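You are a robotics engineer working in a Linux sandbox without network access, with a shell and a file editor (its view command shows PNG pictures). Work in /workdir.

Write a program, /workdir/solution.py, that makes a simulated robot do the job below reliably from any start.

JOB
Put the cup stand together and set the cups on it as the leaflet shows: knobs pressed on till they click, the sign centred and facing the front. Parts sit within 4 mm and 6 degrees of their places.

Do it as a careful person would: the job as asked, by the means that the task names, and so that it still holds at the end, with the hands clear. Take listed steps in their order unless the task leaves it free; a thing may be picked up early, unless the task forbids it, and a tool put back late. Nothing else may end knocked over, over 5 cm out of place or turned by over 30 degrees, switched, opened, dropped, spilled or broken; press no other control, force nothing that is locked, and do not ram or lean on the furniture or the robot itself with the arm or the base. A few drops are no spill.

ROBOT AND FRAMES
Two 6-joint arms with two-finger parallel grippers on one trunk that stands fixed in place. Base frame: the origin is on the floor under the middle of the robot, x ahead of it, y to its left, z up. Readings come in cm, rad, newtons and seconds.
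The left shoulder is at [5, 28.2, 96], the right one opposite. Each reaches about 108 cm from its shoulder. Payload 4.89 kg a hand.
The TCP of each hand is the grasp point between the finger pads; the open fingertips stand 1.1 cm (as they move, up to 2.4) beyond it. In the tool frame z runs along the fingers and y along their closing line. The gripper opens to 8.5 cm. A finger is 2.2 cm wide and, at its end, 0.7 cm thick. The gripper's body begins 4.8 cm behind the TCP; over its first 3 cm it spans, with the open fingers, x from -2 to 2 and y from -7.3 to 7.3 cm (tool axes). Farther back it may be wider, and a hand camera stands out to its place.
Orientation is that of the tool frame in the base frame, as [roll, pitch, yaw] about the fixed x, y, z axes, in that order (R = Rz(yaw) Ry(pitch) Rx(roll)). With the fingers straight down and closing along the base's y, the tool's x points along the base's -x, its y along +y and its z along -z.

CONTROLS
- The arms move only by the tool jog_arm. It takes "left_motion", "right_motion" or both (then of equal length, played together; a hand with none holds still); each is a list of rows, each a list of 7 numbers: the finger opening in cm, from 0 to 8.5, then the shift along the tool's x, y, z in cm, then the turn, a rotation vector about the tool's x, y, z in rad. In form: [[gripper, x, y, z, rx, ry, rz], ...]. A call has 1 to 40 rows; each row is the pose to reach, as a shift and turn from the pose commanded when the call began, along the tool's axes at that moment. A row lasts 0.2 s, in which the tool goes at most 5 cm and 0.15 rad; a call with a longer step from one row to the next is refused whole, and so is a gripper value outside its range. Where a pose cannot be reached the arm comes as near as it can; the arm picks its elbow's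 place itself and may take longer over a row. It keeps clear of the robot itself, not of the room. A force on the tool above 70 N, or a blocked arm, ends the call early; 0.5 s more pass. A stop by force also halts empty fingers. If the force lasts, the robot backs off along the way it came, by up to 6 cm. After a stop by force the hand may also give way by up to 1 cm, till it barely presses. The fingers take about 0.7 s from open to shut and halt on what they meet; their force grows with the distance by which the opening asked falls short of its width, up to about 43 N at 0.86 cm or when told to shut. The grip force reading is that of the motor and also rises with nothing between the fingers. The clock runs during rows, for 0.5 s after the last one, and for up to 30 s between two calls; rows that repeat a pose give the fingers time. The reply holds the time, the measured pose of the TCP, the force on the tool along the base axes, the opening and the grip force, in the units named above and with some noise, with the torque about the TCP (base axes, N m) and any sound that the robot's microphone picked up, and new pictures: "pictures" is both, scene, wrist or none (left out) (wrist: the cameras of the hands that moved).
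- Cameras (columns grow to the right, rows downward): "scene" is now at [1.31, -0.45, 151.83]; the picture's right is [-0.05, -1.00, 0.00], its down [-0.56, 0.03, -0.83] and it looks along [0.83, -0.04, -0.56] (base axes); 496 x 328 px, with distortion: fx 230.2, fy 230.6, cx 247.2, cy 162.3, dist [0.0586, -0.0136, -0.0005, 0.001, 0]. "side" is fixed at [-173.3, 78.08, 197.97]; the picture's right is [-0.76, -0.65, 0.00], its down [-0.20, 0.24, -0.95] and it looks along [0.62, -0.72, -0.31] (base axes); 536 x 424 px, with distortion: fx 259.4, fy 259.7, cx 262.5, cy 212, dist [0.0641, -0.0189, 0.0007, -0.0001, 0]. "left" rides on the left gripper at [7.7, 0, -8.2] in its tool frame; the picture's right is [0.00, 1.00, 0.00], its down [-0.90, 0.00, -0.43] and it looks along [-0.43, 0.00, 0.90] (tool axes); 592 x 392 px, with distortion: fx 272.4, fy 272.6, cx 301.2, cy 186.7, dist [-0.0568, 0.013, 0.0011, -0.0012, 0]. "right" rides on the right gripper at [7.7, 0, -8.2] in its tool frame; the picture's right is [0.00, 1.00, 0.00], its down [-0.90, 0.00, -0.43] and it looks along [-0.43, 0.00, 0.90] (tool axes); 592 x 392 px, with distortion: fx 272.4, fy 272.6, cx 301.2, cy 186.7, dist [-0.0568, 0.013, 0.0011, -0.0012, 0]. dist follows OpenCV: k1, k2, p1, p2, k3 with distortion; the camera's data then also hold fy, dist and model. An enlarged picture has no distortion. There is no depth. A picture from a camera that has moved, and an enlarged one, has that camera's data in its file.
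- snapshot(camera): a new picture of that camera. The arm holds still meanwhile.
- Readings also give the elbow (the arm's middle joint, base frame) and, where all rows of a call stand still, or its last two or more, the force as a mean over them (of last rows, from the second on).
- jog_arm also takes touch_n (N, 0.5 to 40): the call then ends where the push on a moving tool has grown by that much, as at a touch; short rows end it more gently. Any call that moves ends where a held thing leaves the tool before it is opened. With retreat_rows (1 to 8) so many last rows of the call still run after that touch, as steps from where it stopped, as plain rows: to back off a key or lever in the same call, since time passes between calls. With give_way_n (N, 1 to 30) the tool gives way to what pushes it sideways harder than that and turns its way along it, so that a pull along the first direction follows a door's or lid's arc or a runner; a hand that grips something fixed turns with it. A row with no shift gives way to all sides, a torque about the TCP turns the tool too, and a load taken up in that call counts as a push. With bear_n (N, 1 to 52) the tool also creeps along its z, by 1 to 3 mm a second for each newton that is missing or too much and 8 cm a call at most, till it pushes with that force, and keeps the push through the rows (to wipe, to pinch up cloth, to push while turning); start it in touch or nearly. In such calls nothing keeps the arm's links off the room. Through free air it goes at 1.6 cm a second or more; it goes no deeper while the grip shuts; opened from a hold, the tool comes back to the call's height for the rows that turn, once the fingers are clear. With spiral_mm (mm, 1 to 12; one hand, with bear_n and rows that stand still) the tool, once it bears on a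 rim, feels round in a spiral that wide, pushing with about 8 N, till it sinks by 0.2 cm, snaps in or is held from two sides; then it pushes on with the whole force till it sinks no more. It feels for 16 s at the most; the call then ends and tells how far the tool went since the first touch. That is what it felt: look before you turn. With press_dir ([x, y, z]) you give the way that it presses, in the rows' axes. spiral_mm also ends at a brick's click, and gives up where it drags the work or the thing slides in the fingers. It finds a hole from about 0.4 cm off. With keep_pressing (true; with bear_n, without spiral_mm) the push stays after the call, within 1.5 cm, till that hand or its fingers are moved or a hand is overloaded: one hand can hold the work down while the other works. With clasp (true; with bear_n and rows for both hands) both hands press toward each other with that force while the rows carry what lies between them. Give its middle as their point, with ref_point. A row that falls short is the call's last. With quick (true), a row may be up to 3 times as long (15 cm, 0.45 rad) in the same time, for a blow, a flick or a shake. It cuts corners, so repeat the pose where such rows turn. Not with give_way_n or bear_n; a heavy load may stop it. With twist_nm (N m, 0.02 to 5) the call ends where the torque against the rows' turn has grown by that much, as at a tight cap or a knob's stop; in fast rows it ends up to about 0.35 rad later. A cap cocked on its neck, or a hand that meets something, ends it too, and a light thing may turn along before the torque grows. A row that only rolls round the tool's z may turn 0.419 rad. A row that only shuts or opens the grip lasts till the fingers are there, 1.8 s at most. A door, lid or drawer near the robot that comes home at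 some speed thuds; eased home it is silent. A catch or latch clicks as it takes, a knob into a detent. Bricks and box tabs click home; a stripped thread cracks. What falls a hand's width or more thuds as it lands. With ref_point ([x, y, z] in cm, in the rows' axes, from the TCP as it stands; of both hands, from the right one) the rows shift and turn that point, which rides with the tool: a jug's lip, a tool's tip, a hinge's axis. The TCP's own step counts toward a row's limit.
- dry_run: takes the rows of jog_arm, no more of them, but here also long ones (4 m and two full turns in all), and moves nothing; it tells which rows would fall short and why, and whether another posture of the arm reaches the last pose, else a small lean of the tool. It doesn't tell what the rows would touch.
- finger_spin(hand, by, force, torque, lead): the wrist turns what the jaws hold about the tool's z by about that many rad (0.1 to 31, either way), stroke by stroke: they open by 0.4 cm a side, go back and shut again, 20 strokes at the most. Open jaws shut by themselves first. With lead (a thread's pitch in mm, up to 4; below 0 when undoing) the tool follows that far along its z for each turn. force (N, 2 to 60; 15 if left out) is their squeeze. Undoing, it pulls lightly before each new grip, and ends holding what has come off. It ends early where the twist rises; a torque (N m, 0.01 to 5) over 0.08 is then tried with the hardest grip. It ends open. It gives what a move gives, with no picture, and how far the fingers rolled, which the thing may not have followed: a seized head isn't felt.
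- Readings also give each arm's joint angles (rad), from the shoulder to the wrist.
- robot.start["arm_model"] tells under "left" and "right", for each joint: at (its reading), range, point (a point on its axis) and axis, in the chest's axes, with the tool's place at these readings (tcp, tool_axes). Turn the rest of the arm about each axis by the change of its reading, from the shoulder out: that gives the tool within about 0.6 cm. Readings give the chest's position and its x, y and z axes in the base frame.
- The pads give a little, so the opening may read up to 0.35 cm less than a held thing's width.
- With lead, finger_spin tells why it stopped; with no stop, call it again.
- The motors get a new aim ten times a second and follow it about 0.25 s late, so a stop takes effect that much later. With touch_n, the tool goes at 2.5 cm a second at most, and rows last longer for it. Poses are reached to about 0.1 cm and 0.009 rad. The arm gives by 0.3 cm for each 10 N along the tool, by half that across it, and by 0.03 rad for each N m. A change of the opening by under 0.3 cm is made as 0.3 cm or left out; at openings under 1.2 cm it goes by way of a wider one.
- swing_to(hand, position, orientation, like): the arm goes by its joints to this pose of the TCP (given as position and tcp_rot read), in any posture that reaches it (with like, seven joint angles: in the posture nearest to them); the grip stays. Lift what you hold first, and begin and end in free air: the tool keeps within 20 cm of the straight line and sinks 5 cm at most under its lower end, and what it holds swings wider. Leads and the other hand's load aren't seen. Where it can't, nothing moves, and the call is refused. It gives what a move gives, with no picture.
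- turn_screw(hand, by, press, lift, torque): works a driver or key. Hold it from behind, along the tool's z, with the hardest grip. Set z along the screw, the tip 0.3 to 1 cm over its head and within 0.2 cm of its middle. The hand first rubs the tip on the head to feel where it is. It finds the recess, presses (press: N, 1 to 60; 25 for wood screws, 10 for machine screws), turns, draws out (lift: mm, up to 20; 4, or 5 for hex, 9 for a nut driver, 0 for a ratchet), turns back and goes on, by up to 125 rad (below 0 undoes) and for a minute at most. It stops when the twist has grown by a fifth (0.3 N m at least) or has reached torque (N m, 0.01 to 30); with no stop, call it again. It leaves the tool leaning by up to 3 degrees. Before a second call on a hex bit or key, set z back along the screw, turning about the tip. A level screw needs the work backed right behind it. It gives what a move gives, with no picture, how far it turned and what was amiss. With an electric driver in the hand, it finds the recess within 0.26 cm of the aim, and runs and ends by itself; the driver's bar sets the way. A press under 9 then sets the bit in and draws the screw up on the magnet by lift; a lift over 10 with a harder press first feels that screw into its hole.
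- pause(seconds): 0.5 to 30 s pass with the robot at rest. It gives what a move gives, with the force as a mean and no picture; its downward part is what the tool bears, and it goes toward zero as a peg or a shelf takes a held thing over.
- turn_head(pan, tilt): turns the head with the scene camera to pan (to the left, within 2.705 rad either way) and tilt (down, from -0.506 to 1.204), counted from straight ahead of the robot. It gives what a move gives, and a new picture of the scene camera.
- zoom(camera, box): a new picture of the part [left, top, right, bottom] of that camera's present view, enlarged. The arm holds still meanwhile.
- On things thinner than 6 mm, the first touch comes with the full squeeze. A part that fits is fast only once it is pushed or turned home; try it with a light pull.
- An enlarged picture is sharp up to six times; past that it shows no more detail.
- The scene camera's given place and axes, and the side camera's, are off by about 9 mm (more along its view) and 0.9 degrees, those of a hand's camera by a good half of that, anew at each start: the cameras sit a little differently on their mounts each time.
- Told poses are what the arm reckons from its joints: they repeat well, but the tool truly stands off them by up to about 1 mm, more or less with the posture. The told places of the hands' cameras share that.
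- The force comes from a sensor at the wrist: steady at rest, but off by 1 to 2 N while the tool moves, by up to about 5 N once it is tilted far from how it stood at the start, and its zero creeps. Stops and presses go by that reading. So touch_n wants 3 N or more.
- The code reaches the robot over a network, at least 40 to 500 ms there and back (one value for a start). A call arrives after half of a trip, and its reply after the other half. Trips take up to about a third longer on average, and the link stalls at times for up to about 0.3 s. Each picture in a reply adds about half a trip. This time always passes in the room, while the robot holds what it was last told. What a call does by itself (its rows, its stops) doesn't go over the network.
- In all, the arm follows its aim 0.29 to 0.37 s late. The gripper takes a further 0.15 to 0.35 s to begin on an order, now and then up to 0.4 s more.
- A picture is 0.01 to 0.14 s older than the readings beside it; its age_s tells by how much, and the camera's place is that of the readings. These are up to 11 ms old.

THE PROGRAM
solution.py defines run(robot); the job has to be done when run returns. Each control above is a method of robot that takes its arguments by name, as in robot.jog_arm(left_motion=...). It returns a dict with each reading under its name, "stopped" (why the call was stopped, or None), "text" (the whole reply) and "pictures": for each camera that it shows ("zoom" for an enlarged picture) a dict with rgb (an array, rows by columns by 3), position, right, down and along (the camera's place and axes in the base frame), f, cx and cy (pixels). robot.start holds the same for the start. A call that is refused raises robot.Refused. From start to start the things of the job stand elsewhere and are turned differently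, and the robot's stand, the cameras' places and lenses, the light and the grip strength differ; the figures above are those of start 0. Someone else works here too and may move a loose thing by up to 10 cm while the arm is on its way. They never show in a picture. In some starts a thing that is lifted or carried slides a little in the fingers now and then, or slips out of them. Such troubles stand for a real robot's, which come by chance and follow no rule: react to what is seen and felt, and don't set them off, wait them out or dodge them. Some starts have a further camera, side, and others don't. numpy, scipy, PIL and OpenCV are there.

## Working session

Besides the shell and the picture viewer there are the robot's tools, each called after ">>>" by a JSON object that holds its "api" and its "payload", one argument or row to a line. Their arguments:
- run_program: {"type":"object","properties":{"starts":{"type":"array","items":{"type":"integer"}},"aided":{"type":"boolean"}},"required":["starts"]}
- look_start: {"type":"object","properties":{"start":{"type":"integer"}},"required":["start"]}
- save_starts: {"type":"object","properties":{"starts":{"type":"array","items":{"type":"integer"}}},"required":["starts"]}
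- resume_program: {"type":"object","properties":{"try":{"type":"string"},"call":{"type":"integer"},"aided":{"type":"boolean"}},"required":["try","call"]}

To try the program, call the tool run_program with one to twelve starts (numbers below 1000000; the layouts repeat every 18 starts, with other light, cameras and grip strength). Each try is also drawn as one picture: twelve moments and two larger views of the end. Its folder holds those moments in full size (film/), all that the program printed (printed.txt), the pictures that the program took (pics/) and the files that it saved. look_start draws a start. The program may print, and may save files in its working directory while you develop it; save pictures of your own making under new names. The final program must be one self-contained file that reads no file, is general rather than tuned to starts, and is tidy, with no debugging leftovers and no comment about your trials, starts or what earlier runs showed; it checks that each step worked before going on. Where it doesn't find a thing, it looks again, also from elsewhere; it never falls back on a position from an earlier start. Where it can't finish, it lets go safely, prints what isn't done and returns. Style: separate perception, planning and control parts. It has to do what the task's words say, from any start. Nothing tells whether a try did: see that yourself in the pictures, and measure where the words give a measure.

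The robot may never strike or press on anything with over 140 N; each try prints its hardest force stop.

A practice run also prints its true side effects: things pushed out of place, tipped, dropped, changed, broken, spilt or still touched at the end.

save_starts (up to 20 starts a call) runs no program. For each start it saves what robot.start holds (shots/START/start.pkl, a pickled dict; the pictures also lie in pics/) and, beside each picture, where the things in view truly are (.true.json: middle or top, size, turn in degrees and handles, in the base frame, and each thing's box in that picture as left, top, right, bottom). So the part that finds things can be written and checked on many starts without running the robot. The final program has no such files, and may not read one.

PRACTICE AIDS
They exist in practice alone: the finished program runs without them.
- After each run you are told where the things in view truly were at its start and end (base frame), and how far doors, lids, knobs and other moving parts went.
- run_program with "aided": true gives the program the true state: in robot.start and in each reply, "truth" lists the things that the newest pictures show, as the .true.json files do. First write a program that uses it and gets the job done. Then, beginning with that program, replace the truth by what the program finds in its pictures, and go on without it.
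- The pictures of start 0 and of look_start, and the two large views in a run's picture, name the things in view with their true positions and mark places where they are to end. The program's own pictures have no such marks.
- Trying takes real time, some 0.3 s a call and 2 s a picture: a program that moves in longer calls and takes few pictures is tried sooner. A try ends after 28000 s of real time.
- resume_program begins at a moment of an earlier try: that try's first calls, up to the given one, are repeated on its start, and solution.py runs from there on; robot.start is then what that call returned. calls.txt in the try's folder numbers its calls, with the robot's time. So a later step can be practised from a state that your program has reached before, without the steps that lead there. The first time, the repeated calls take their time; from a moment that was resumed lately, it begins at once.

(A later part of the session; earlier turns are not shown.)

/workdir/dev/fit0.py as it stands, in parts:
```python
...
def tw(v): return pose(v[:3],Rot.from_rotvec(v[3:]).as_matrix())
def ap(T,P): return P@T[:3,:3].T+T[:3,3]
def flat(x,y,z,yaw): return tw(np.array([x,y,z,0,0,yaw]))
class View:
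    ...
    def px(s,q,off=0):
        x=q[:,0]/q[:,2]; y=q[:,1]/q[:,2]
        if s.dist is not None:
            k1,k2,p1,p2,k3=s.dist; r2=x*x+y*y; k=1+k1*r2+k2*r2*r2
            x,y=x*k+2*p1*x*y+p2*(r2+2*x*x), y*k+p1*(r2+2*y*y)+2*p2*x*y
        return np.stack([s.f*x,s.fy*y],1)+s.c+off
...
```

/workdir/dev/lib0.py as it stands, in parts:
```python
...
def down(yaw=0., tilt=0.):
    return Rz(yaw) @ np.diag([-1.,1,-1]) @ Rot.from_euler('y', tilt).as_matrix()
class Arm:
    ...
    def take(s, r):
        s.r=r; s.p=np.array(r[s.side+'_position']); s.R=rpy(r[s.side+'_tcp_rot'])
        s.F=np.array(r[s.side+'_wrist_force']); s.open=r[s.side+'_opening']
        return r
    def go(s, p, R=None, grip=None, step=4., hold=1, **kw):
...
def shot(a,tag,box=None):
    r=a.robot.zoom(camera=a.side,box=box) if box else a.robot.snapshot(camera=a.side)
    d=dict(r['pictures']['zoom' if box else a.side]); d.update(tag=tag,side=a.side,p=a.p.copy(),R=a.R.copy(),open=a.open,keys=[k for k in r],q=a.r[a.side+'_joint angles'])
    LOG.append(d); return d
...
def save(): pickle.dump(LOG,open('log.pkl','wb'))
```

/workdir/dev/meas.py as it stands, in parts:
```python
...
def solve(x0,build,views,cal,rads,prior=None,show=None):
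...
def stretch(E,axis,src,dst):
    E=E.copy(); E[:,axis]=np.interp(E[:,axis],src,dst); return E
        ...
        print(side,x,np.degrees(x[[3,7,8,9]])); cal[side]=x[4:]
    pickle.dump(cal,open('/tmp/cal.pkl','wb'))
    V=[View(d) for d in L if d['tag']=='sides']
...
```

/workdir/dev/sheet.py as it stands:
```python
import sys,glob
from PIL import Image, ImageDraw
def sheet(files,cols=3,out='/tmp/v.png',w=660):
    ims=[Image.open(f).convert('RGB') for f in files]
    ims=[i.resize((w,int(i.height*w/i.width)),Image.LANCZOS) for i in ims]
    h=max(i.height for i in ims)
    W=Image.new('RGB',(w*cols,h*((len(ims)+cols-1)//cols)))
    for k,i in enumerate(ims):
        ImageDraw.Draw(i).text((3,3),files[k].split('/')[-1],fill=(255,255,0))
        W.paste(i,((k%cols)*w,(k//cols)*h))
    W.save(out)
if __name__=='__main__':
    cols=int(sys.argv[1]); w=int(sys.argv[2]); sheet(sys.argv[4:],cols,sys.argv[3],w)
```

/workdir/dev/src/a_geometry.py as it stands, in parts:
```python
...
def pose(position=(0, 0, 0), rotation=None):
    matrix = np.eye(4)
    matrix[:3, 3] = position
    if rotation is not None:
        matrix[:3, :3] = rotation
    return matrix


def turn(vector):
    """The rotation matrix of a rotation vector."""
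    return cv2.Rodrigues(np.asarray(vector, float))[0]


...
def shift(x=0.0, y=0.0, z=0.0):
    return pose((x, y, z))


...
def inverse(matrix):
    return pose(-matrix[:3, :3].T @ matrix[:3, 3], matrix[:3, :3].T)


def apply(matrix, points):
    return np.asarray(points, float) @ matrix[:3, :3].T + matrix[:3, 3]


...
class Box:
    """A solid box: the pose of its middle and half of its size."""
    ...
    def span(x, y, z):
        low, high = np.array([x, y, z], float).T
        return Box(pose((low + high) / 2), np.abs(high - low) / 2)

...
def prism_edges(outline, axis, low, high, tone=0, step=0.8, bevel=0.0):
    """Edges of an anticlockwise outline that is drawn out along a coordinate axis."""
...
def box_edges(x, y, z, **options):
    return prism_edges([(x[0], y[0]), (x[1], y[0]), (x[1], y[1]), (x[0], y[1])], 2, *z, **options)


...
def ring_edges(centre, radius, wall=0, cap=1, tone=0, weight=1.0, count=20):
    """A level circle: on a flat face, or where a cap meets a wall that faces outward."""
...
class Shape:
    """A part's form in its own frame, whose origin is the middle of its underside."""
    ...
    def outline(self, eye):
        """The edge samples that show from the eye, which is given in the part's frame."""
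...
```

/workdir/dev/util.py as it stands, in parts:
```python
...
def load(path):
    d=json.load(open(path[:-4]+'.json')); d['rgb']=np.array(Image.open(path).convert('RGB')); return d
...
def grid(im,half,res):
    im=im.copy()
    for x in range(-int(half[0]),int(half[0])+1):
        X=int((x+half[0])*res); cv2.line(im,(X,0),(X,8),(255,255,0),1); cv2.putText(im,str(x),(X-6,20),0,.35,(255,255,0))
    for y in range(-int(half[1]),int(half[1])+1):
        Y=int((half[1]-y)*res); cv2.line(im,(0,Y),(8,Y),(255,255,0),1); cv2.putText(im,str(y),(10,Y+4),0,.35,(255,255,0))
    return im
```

View /tmp/v.png

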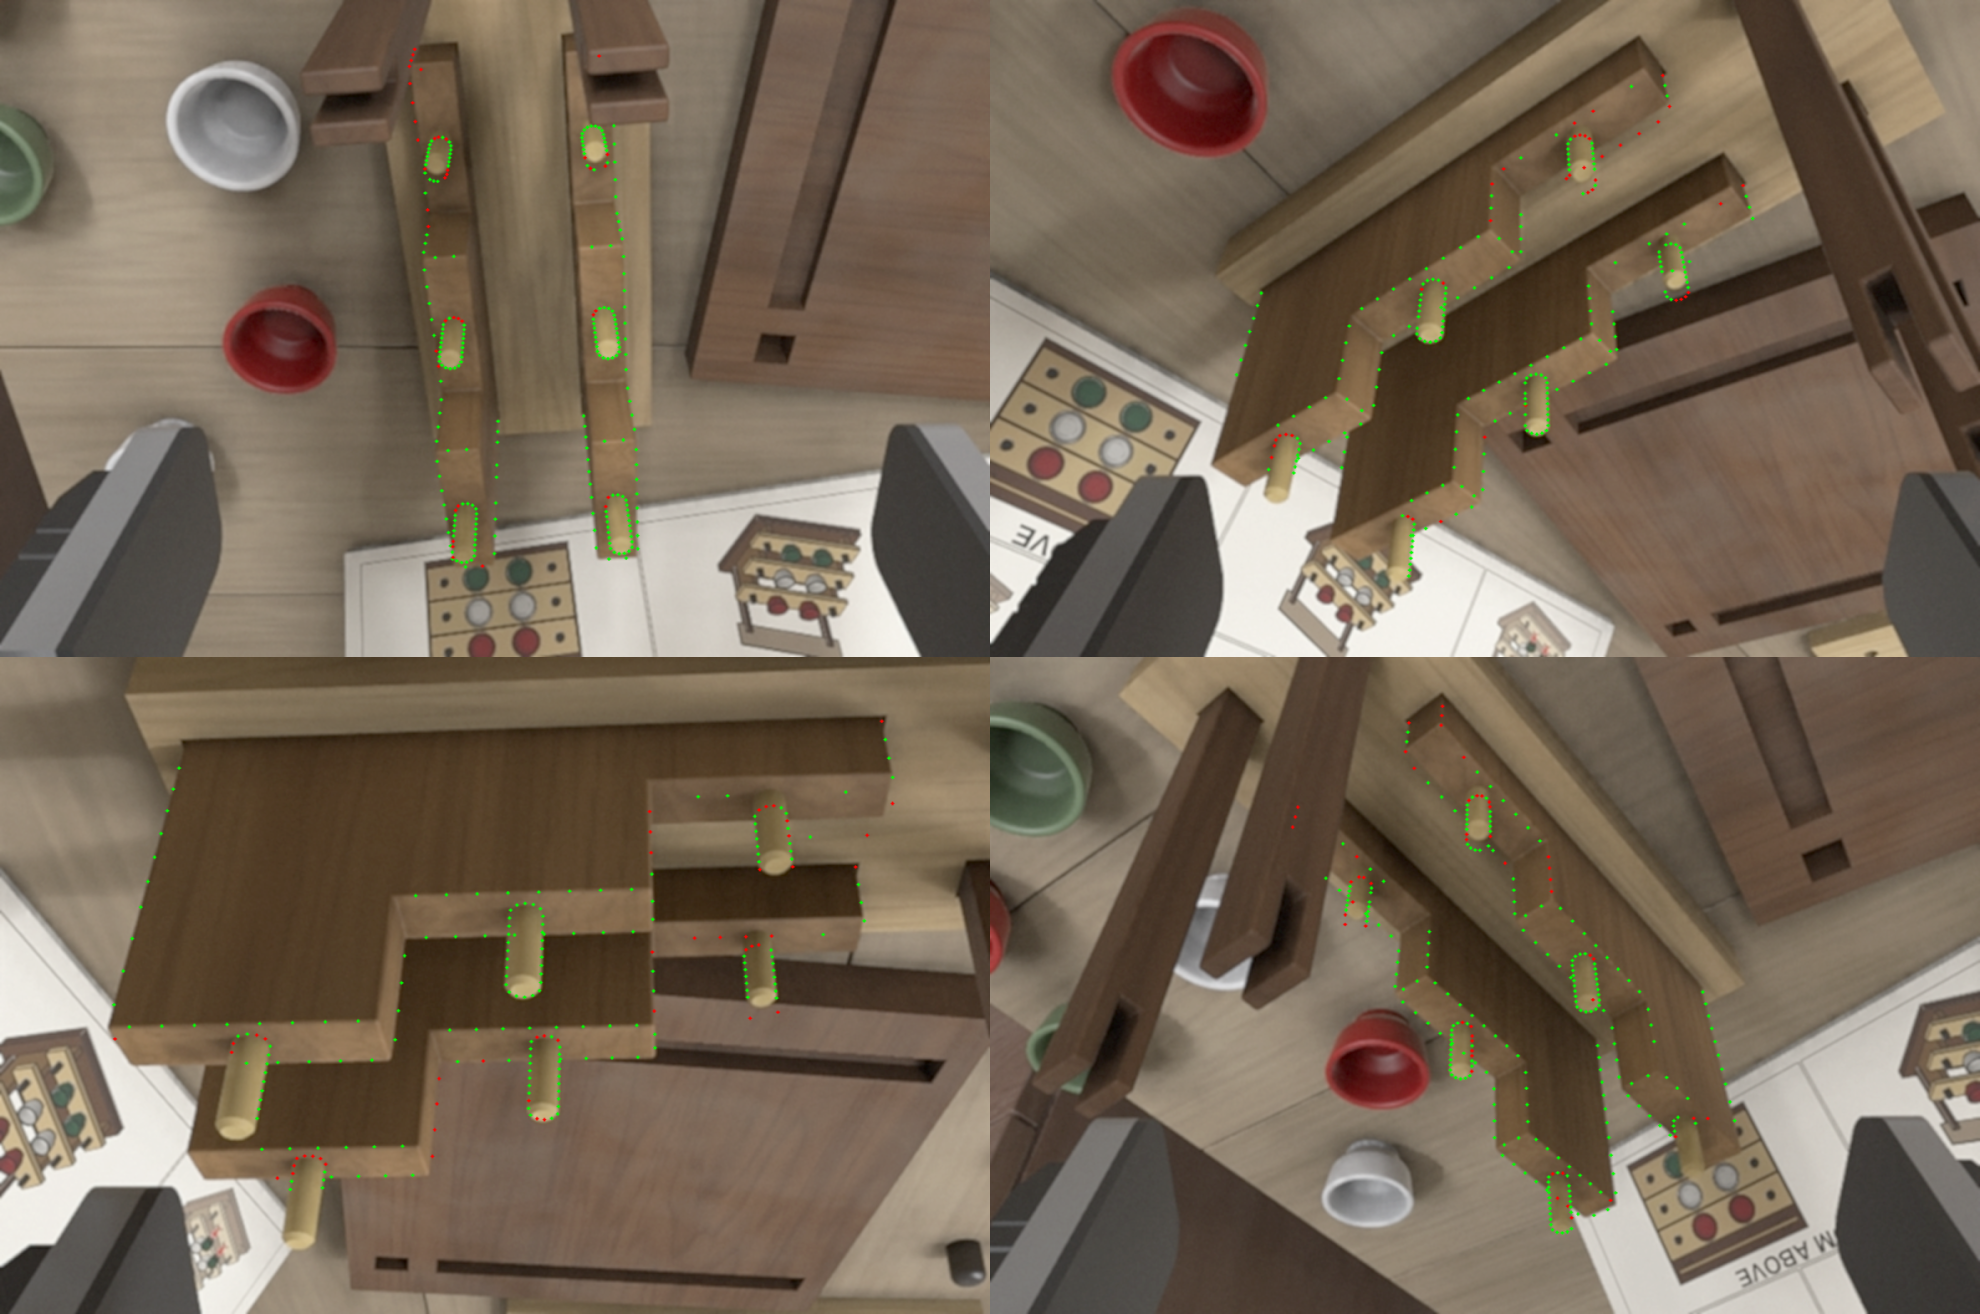

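```bash
cd /workdir/dev; cat > meas2.py <<'EOF'
from meas import *
cal=pickle.load(open('/tmp/cal.pkl','rb'))
V=[View(d) for d in L if d['tag']=='sides']
out=[(-9,0),(9,0),(9,10),(3,10),(3,6.5),(-3,6.5),(-3,3),(-9,3)]
E0=prism_edges(out,0,-.8,.8); E0=E0[E0[:,2]>1]
def sides(x):
    h1,h2,h3,ph,pr,w,l=x[8:]
    E=stretch(E0,2,[0,3,6.5,10],[0,h1,h2,h3]); E[:,0]*=w/1.6; E[:,1]*=l/18
    sh=Shape('side',[Box.span((-.8,.8),(y,9),(0,h)) for y,h in((-9,h1),(-3,h2),(3,h3))],E,[((0,y,h),[(pr,0),(pr,ph-.05),(pr-.05,ph)]) for y,h in((-6,h1),(0,h2),(6,h3))])
    return [(sh,flat(x[0],x[1],74.5,x[2])),(sh,flat(x[3],x[4],74.5,x[5]))]
x=solve([87.71,-22.32,-1.497,88.13,-27.9,-1.497,0,0,3,6.5,10,2.2,.4,1.6,18],sides,V,cal['right'],[4,3,2],prior=[1]*15); print('sides',x)
C=flat((x[0]+x[3])/2,(x[1]+x[4])/2,73,x[2])
def orth(v,T,half,res):
    u=np.arange(-half[0]*res,half[0]*res)/res; w=-np.arange(-half[1]*res,half[1]*res)/res
    U,W=np.meshgrid(u,w); P=np.stack([U,W,0*U],-1).reshape(-1,3)
    m=v.px(ap(np.linalg.inv(v.T@tw(cal[v.d['side']]))@T,P)).reshape(*U.shape,2).astype(np.float32)
    im=cv2.remap(v.rgb,m[...,0],m[...,1],cv2.INTER_CUBIC); im=(255*(im/255)**.65).astype(np.uint8)
    from util import grid
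    return grid(im,half,res)
from util import load
P=[View(d) for d in L if d['tag']=='posts']; PT=[View(d) for d in L if d['tag']=='posttop']; S=[View(d) for d in L if d['tag']=='sign']
def old(n,side): d=load(f'/workdir/runs/003_start0/pics/{n}_zoom.png'); d['side']=side; return View(d)
X=lambda a: pose((0,0,0),turn(a))
ims=[orth(old('014','right'),C@shift(0,-3,2.3)@X([0,0,1.5708]),(17,7),28),
 orth(V[2],C@shift(5.5,0,2)@X([0,0,1.5708])@X([1.5708,0,0]),(17,3),28),
 orth(old('021','right'),C@shift(0,-13,19.5),(5,2),95),
 orth(PT[3],C@shift(-3.6,-13,18)@X([0,0,-1.5708])@X([1.5708,0,0]),(5,3),95)]
Sg=flat(64.4,-35,73,math.radians(-85))
ims2=[orth(S[0],Sg@shift(0,-.25,3)@X([1.5708,0,0]),(15,5),32),orth(S[1],Sg@shift(0,0,6.1),(15,3),32),orth(S[1],Sg@shift(0,0,2),(15,3),32),orth(S[0],Sg@shift(0,0,2),(15,4),32),orth(S[0],Sg@shift(0,0,0),(15,4),32)]
W=Image.new('RGB',(1940,1520)); y=0
for i in ims: W.paste(Image.fromarray(i),(0,y)); y+=i.shape[0]
y=0
for i in ims2: W.paste(Image.fromarray(i),(970,y)); y+=i.shape[0]
W.save('/tmp/v.png')
EOF
python3 meas2.py | grep -v "^n "
```

```text
sides [ 87.706 -22.318  -1.497  88.129 -27.909  -1.497   0.      0.      2.97    6.477   9.981   2.177   0.39    1.574  17.952]
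```

View /tmp/v.png

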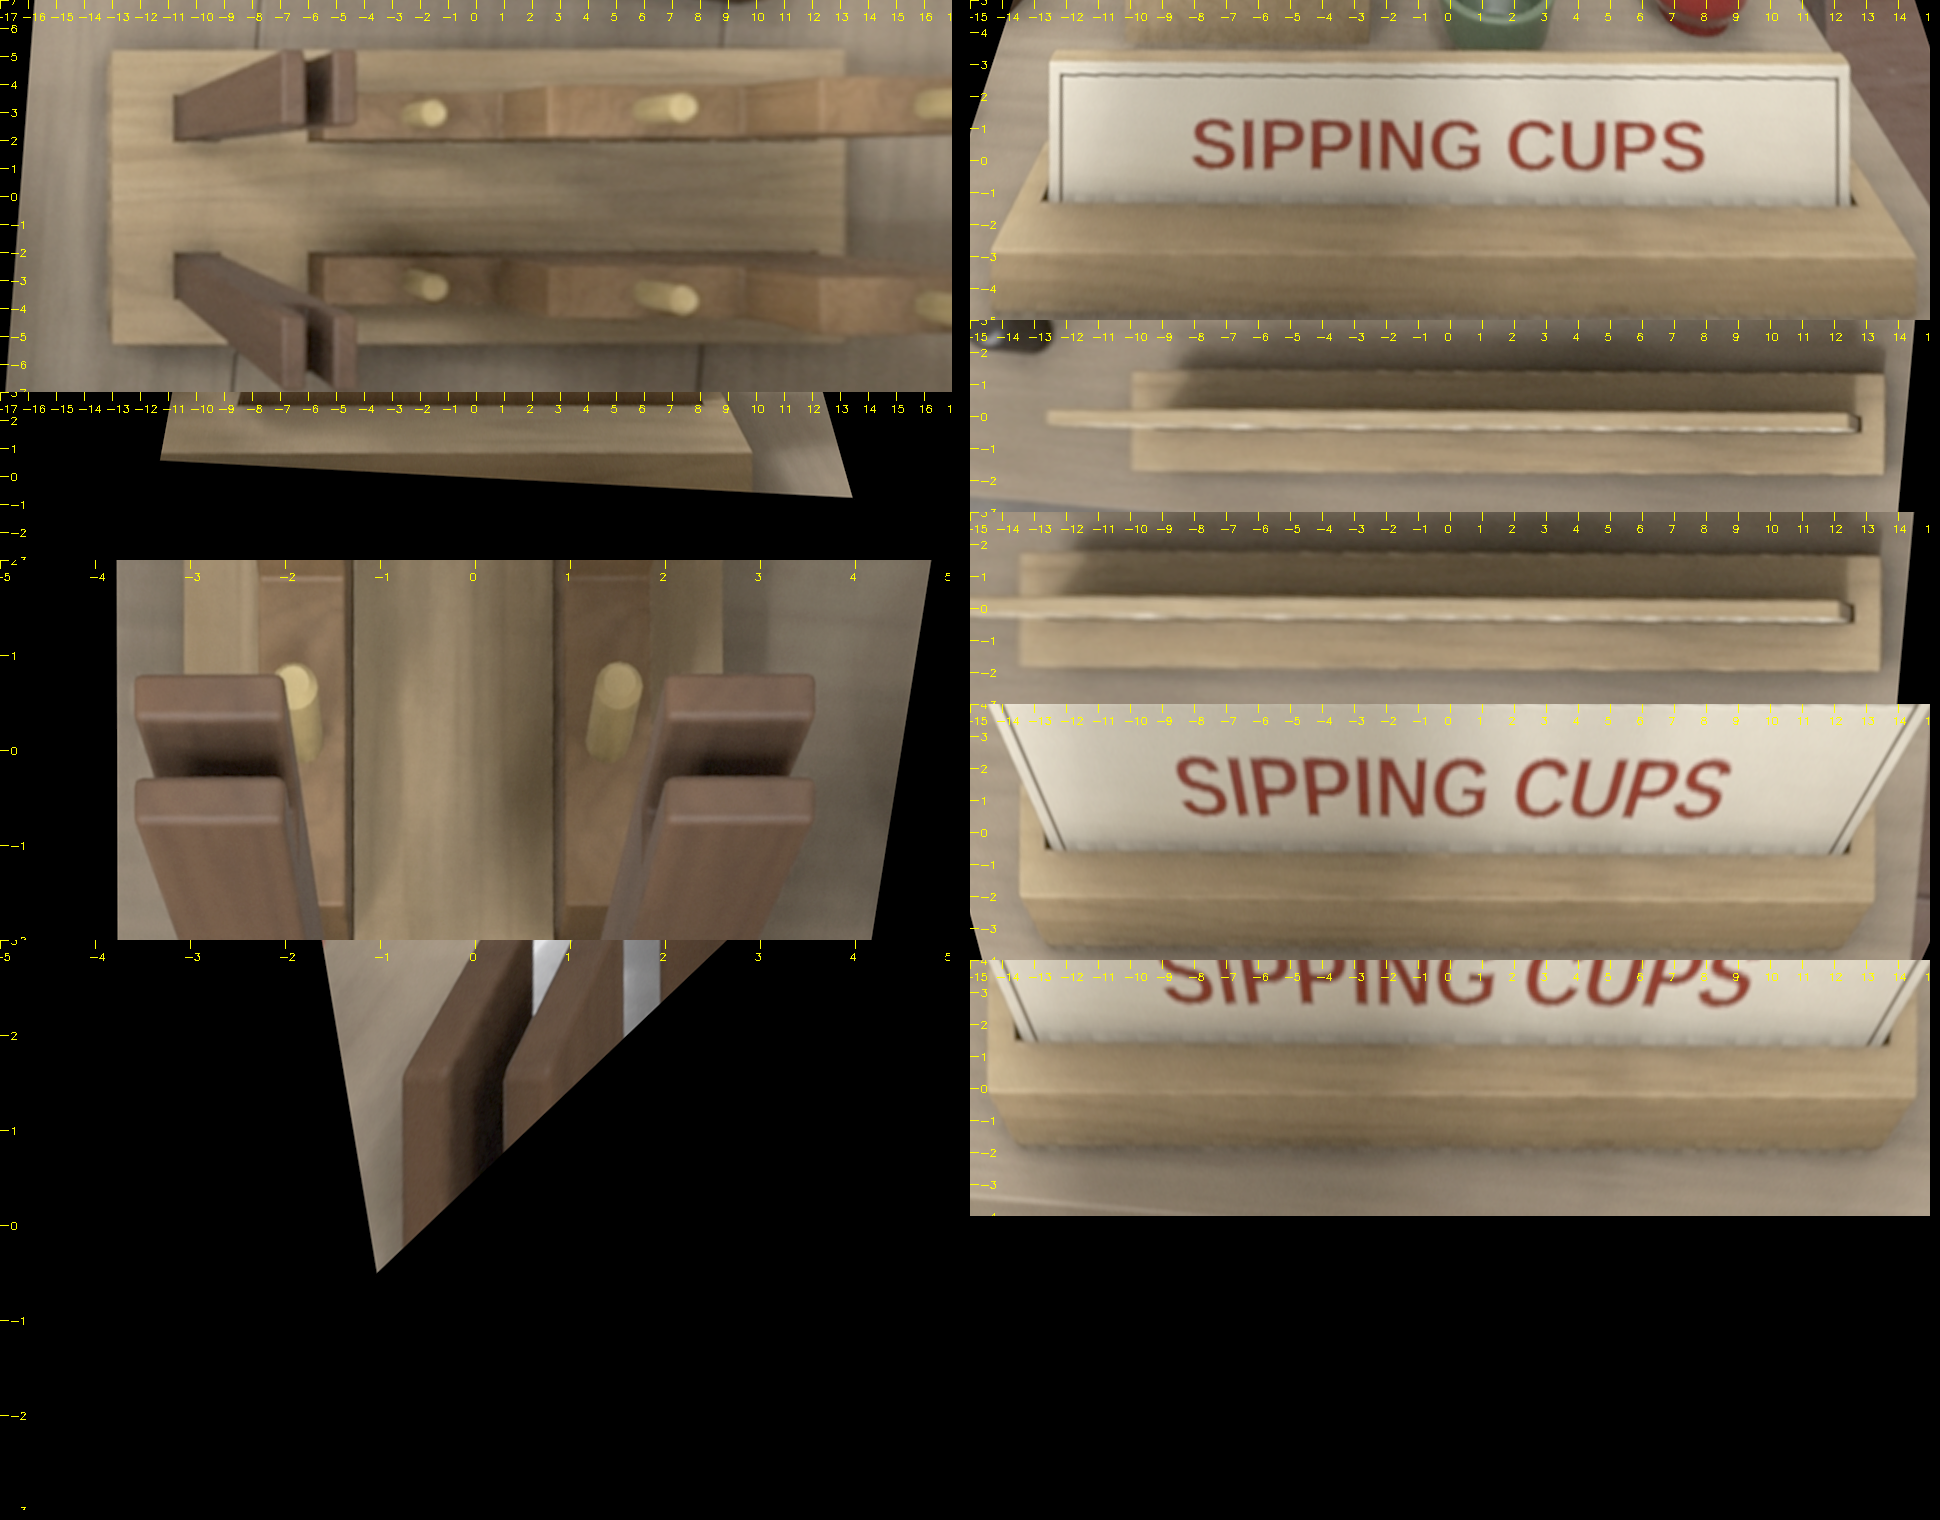

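```bash
cd /workdir; cat dev/lib0.py > solution.py; cat >> solution.py <<'EOF'
def run(robot):
    np.set_printoptions(precision=3,suppress=True,linewidth=200)
    A=Arm(robot,'right'); f=open('out.txt','w')
    T=np.array([80,-8,84.]); R0=down(.05,-.25)
    A.go(T+[-5,0,15],R0,grip=1.6); A.go(T,R0)
    def show(tag): print(tag,A.p-T,1000*Rot.from_matrix(R0.T@A.R).as_rotvec(),A.r['t'],file=f)
    show('arrive')
    for k in range(4): A.go(T,R0,hold=0); show('corr')
    def raw(v,n=1,**kw):
        v=np.r_[R0.T@v[:3],v[3:]]
        A.take(robot.jog_arm(right_motion=[[1.6,*map(float,v*(k+1)/n)] for k in range(n)],pictures='none',**kw))
    for ax,st in((0,.02),(1,.02),(2,.03),(5,.002),(4,.002),(3,.002)):
        for sg in(1,1,1,1,-1,-1,-1,-1):
            v=np.zeros(6); v[ax]=st*sg; raw(v); show(f'ax{ax} {sg:+d}')
    for k in range(3): raw(np.array([0,0,-.5,0,0,0]),3); show('down')
    for k in range(2): raw(np.array([0,0,.5,0,0,0]),3); show('up')
    for k in range(2): raw(np.array([0,0,-.5,0,0,0]),3); show('down')
    A.take(robot.pause(seconds=2)); show('pause')
    A.take(robot.pause(seconds=5)); show('pause')
    A.go([65,-15,108],down()); L=Arm(robot,'left'); L.go([64,32,104],down(-1.57,-1.1),grip=8.5)
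    for g in (8.5,3.2):
        A.go(A.p,grip=g,hold=4); shot(L,'grip',[180,20,420,230]); 
    A.go(A.p,down(1.57),grip=3.2,hold=4); shot(L,'grip',[180,20,420,230])
    A.go(A.p,down(1.57),grip=8.5,hold=4); shot(L,'grip',[180,20,420,230])
    r=robot.snapshot(camera='scene'); 
    save()
EOF
sed -i 's/A.go(\[65,-15,108\],down()); L=Arm(robot,.left.); L.go(\[64,32,104\],down(-1.57,-1.1),grip=8.5)/A.go([65,-15,100],down()); L=Arm(robot,"left"); L.go([65,25,104],down(-1.57,-1.1),grip=8.5)/; s/\[180,20,420,230\]/[170,90,430,300]/g' solution.py
```

```text
(no output)
```

>>> {"api": "run_program", "payload": {
  "starts": [0]
}}

```text
start 0: the program ran to its end; ended at 93 s after 74 calls; force stops 0; side effects: none; picture: runs/007_start0/film.png
truly, at the start (base frame, cm): cup stand base middle [84.8, -2.9, 74.0], turned -96.0 degrees; stepped side middle [87.8, -22.4, 80.6], turned -86.0 degrees; sign post middle [74.8, -23.3, 83.0], turned -86.0 degrees; stepped side middle [88.2, -28.0, 80.6], turned -86.0 degrees; sign post middle [75.3, -28.9, 83.0], turned -86.0 degrees; stand shelf middle [77.2, 17.2, 73.6], turned -1.0 degrees; green sipping cup middle [72.4, -36.8, 74.6], turned -6.0 degrees; green sipping cup middle [84.0, -46.9, 74.6], turned -179.0 degrees; stand shelf middle [81.9, 27.3, 73.6], turned -4.0 degrees; white sipping cup middle [82.4, -36.5, 74.6], turned -169.0 degrees; white sipping cup middle [100.6, -43.1, 74.6], turned -2.0 degrees; stand shelf middle [75.7, 37.9, 73.6], turned -10.0 degrees; red sipping cup middle [92.7, -36.1, 74.6], turned -179.0 degrees; red sipping cup middle [75.5, -45.8, 74.6], turned 163.0 degrees; cup sign middle [64.4, -35.0, 76.3], turned -85.0 degrees; black knob middle [63.3, 6.9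, 74.0], turned -104.0 degrees
truly, at the end (base frame, cm): cup stand base middle [84.8, -2.9, 74.0], turned -96.0 degrees; stepped side middle [87.8, -22.4, 80.6], turned -86.0 degrees; sign post middle [74.8, -23.3, 83.0], turned -86.0 degrees; stepped side middle [88.2, -28.0, 80.6], turned -86.0 degrees; sign post middle [75.3, -28.9, 83.0], turned -86.0 degrees; stand shelf middle [77.2, 17.2, 73.6], turned -1.0 degrees; green sipping cup middle [72.4, -36.8, 74.6], turned -6.0 degrees; green sipping cup middle [84.0, -46.9, 74.6], turned -179.0 degrees; stand shelf middle [81.9, 27.3, 73.6], turned -4.0 degrees; white sipping cup middle [82.4, -36.5, 74.6], turned -169.0 degrees; white sipping cup middle [100.6, -43.1, 74.6], turned -2.0 degrees; stand shelf middle [75.7, 37.9, 73.6], turned -10.0 degrees; red sipping cup middle [92.7, -36.1, 74.6], turned -179.0 degrees; red sipping cup middle [75.5, -45.8, 74.6], turned 163.0 degrees; cup sign middle [64.4, -35.0, 76.3], turned -85.0 degrees; black knob middle [63.3, 6.9, 74.0], turned -104.0 degrees
```

```bash
cd /workdir; R=$(ls -d runs/* | tail -1); cat $R/out.txt | awk '{$NF=""; print}' | tr -s ' ' | paste - - ; python3 dev/sheet.py 2 800 /tmp/v.png $R/pics/*zoom.png
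```

```text
arrive [-0.1 -0.04 0.02] [-0.753 1.997 3.304] 	corr [ 0.02 -0.05 0.01] [-2.971 2.004 -5.419] 
corr [0.04 0.07 0.02] [ 6.447 1.998 -0.581] 	corr [-0.02 -0.06 -0.01] [-0.753 1.997 3.304] 
corr [-0.01 0.06 -0.05] [-2.736 -2.996 -4.451] 	ax0 +1 [-0.01 0.04 -0.04] [-2.736 -2.996 -4.451] 
ax0 +1 [-0.01 0.04 -0.04] [-2.736 -2.996 -4.451] 	ax0 +1 [ 0.06 0.04 -0.01] [-2.736 -2.996 -4.451] 
ax0 +1 [0.04 0.05 0.01] [-2.736 -2.996 -4.451] 	ax0 -1 [0.05 0.05 0. ] [-2.736 -2.996 -4.451] 
ax0 -1 [0.04 0.05 0. ] [-2.736 -2.996 -4.451] 	ax0 -1 [0.04 0.05 0. ] [-2.736 -2.996 -4.451] 
ax0 -1 [0.05 0.05 0. ] [-2.736 -2.996 -4.451] 	ax1 +1 [0.05 0.05 0.01] [-2.736 -2.996 -4.451] 
ax1 +1 [0.05 0.05 0. ] [-2.736 -2.996 -4.451] 	ax1 +1 [0.05 0.05 0. ] [-2.736 -2.996 -4.451] 
ax1 +1 [-0.05 0.15 -0.01] [-2.736 -2.996 -4.451] 	ax1 -1 [-0.03 0.13 -0.02] [-2.736 -2.996 -4.451] 
ax1 -1 [-0.03 0.13 -0.02] [-2.736 -2.996 -4.451] 	ax1 -1 [-0.02 0.02 0. ] [-2.736 -2.996 -4.451] 
ax1 -1 [-0.02 0.02 0. ] [-2.736 -2.996 -4.451] 	ax2 +1 [-0.02 0.02 0. ] [-2.736 -2.996 -4.451] 
ax2 +1 [-0.02 0.02 0.08] [-2.736 -2.996 -4.451] 	ax2 +1 [-0.02 0.02 0.08] [-2.736 -2.996 -4.451] 
ax2 +1 [-0.02 0.02 0.08] [-2.736 -2.996 -4.451] 	ax2 -1 [-0.02 0.02 0.08] [-2.736 -2.996 -4.451] 
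ax2 -1 [-0.02 0.02 0.08] [-2.736 -2.996 -4.451] 	ax2 -1 [-0.02 0.02 0.08] [-2.736 -2.996 -4.451] 
ax2 -1 [-0.04 0.02 -0.01] [-2.736 -2.996 -4.451] 	ax5 +1 [-0.04 0.02 -0.01] [-2.736 -2.996 -4.451] 
ax5 +1 [-0.04 0.02 -0.01] [-2.736 -2.996 -4.451] 	ax5 +1 [-0.04 0.02 -0.01] [-2.736 -2.996 -4.451] 
ax5 +1 [-0.04 0.03 -0.01] [-0.496 -3.003 4.266] 	ax5 -1 [-0.04 0.03 -0.01] [-0.496 -3.003 4.266] 
ax5 -1 [-0.04 0.03 -0.01] [-0.496 -3.003 4.266] 	ax5 -1 [-0.04 0.02 -0.01] [-2.736 -2.996 -4.451] 
ax5 -1 [-0.04 0.03 -0.01] [-2.736 -2.996 -4.451] 	ax4 +1 [-0.04 0.03 -0.01] [-2.736 -2.996 -4.451] 
ax4 +1 [-0.04 0.03 -0.01] [-2.736 -2.996 -4.451] 	ax4 +1 [-0.04 0.03 -0.01] [-2.736 -2.996 -4.451] 
ax4 +1 [-0.03 0.02 0. ] [-2.718 5.004 -4.449] 	ax4 -1 [-0.04 0.03 -0.01] [-2.718 5.004 -4.449] 
ax4 -1 [-0.06 0.03 -0.01] [-2.487 -2.997 -3.482] 	ax4 -1 [-0.05 0.03 -0.01] [-2.487 -2.997 -3.482] 
ax4 -1 [-0.05 0.03 -0.01] [-2.487 -2.997 -3.482] 	ax3 +1 [-0.05 0.03 -0.01] [-2.487 -2.997 -3.482] 
ax3 +1 [-0.05 0.03 -0.01] [-2.487 -2.997 -3.482] 	ax3 +1 [-0.05 0.04 0. ] [ 5.201 -3.018 -5.407] 
ax3 +1 [-0.05 0.04 -0.01] [ 5.206 -1.018 -5.415] 	ax3 -1 [-0.05 0.04 -0.01] [ 5.206 -1.018 -5.415] 
ax3 -1 [-0.05 0.04 -0.01] [ 5.206 -1.018 -5.415] 	ax3 -1 [-0.05 0.02 -0.01] [-2.736 -2.996 -4.451] 
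ax3 -1 [-0.05 0.03 0. ] [-2.736 -2.996 -4.451] 	down [-0.06 0.04 -0.49] [-2.736 -2.996 -4.451] 
down [-0.04 0.04 -1. ] [-2.736 -2.996 -4.451] 	down [-0.03 0.02 -1.54] [-2.736 -2.996 -4.451] 
up [-0.02 0.04 -1.01] [-2.736 -2.996 -4.451] 	up [-0.03 0.03 -0.53] [-2.736 -2.996 -4.451] 
down [-0.03 0.05 -0.99] [-2.736 -2.996 -4.451] 	down [-0.03 0.07 -1.48] [-2.736 -2.996 -4.451] 
pause [-0.03 0.07 -1.47] [-2.736 -2.996 -4.451] 	pause [-0.03 0.07 -1.47] [-2.736 -2.996 -4.451] 
```

View /tmp/v.png

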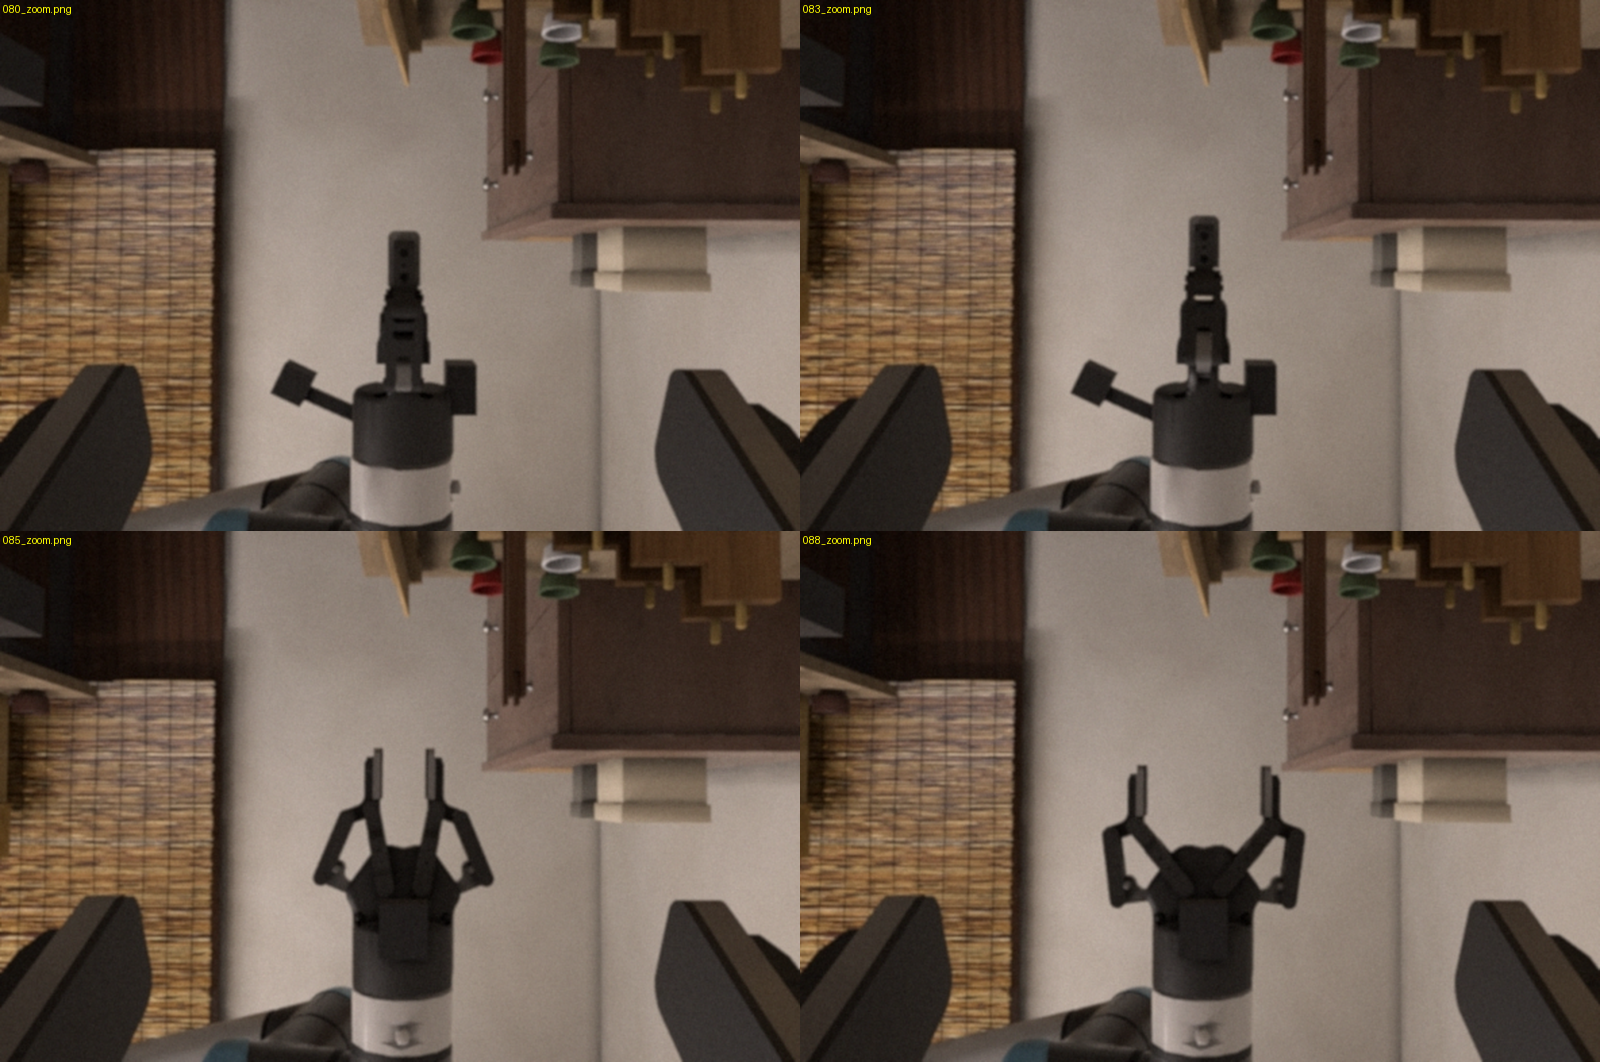

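```bash
cd /workdir/dev; cat > meas3.py <<'EOF'
from meas import *
from util import load
cal=pickle.load(open('/tmp/cal.pkl','rb'))
def old(n,side):
    d=load(f'/workdir/runs/003_start0/pics/{n}_zoom.png'); d.update(side=side,p=np.zeros(3),R=np.eye(3),open=8); return View(d)
def draw(v,rows,T):
    im=cv2.resize(v.rgb,None,fx=1.6,fy=1.6,interpolation=cv2.INTER_CUBIC); im=(255*(im/255)**.6).astype(np.uint8)
    uv=v.px(ap(np.linalg.inv(v.T@tw(cal[v.d['side']]))@T,rows[:,:3]))
    for p in uv: cv2.circle(im,tuple(np.round((p*1.6+.3)*16).astype(int)),24,(255,255,0),-1,cv2.LINE_AA,4)
    return im
def cup(x):
    E=np.vstack([ring_edges((0,0,3.15),x[2],count=30)])
    return [(Shape('cup',[Box.span((0,.01),(0,.01),(0,.01))],E,[((0,0,0),[(x[3],3.0),(x[3]-.05,3.15),(x[4],1.1),(x[4]-.25,.7),(x[5],0)],0,1,60)]),flat(x[0],x[1],73,0))]
def knob(x):
    return [(Shape('k',[Box.span((0,.01),(0,.01),(0,.01))],lathes=[((0,0,0),[(x[2],0),(x[2],2-x[3]),(x[2]-.3*x[3],2-.3*x[3]),(x[2]-x[3],2)],0,1,50)]),flat(x[0],x[1],73,0))]
ims=[]
for n,side,b,x0 in(('027','right',cup,[72.4,-36.8,2.2,2.48,2.1,1.5]),('036','left',knob,[63.3,6.9,.9,.3])):
    v=old(n,side); x=solve(x0,b,[v],cal[side],[16,10,6,3],prior=[1,1]+[.1]*(len(x0)-2)); print(x)
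    sh,T=b(x)[0]; ims.append(draw(v,sh.outline(apply(inverse(T),v.T[:3,3])),T))
Image.fromarray(np.hstack(ims)).save('/tmp/v.png')
# post slot depth, rack height
V=[View(d) for d in L if d['tag'] in('posts','sides')]+[old('017','right')]
C=flat(87.9175,-25.1135,73,-1.497)
def rack(x):
    E=box_edges((-5.25,5.25),(-16,10.1),(0,2.3)); E[:,0]*=x[0]/5.25; E=stretch(E,1,[-16,10.1],x[1:3]); E[:,2]*=x[3]/2.3
    sc=[Box.span((s-.8,s+.8),(y,9),(0,h+1.5)) for y,h in((-9,3),(-3,6.5),(3,10)) for s in(-2.8,2.8)]+[Box.span((s-.8,s+.8),(-13.8,-12.2),(0,19.5)) for s in(-2.8,2.8)]
    return [(Shape('r',[Box.span((-x[0],x[0]),x[1:3],(0,x[3]))]+sc,E),C)]
print('rack',solve([5.25,-16,10.1,2.3],rack,V,cal['right'],[8,5,3,2]))
V=[View(d) for d in L if d['tag'] in('sign',)]
def sign(x):
    E=box_edges((-13.5,13.5),(-1.8,1.8),(0,2)); E[:,:3]*=x[3:6]/[13.5,1.8,2]
    E2=box_edges((-12.5,12.5),(-.25,.25),(.6,6.1)); E2=E2[E2[:,2]>2.2]; E2[:,0]*=x[6]/12.5; E2[:,2]*=x[7]/6.1
    return [(Shape('r',[Box.span((-x[3],x[3]),(-x[4],x[4]),(0,x[5])),Box.span((-12.4,12.4),(-.25,.25),(0,6))],np.vstack([E,E2])),flat(x[0],x[1],73,x[2]))]
print('sign',solve([64.4,-35,math.radians(-85),13.5,1.8,2,12.5,6.1],sign,V,cal['right'],[8,5,3,2]))
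# furniture: rays of picked pixels
from util import proj
EOF
python3 meas3.py | grep -v "^n "; cd ..; python3 - <<'EOF'
from PIL import Image
a=Image.open('/tmp/v.png'); b=Image.open('runs/006_start0/pics/000_scene.png').convert('RGB').crop((290,90,496,300)).resize((824,840),Image.LANCZOS)
c=Image.open('runs/006_start0/pics/000_right.png').convert('RGB').crop((0,100,290,392)).resize((870,876),Image.LANCZOS)
W=Image.new('RGB',(1900,1520)); W.paste(a,(0,0)); W.paste(b,(0,640)); W.paste(c,(900,640)); W.save('/tmp/v.png')
EOF
```

```text
[ 72.349 -36.797   2.148   2.541   2.087   1.438]
[63.291  7.009  0.883  0.404]
rack [  5.202 -16.025  10.015   2.487]
sign [ 64.31  -34.923  -1.489  13.491   1.817   1.758  12.447   6.091]
```

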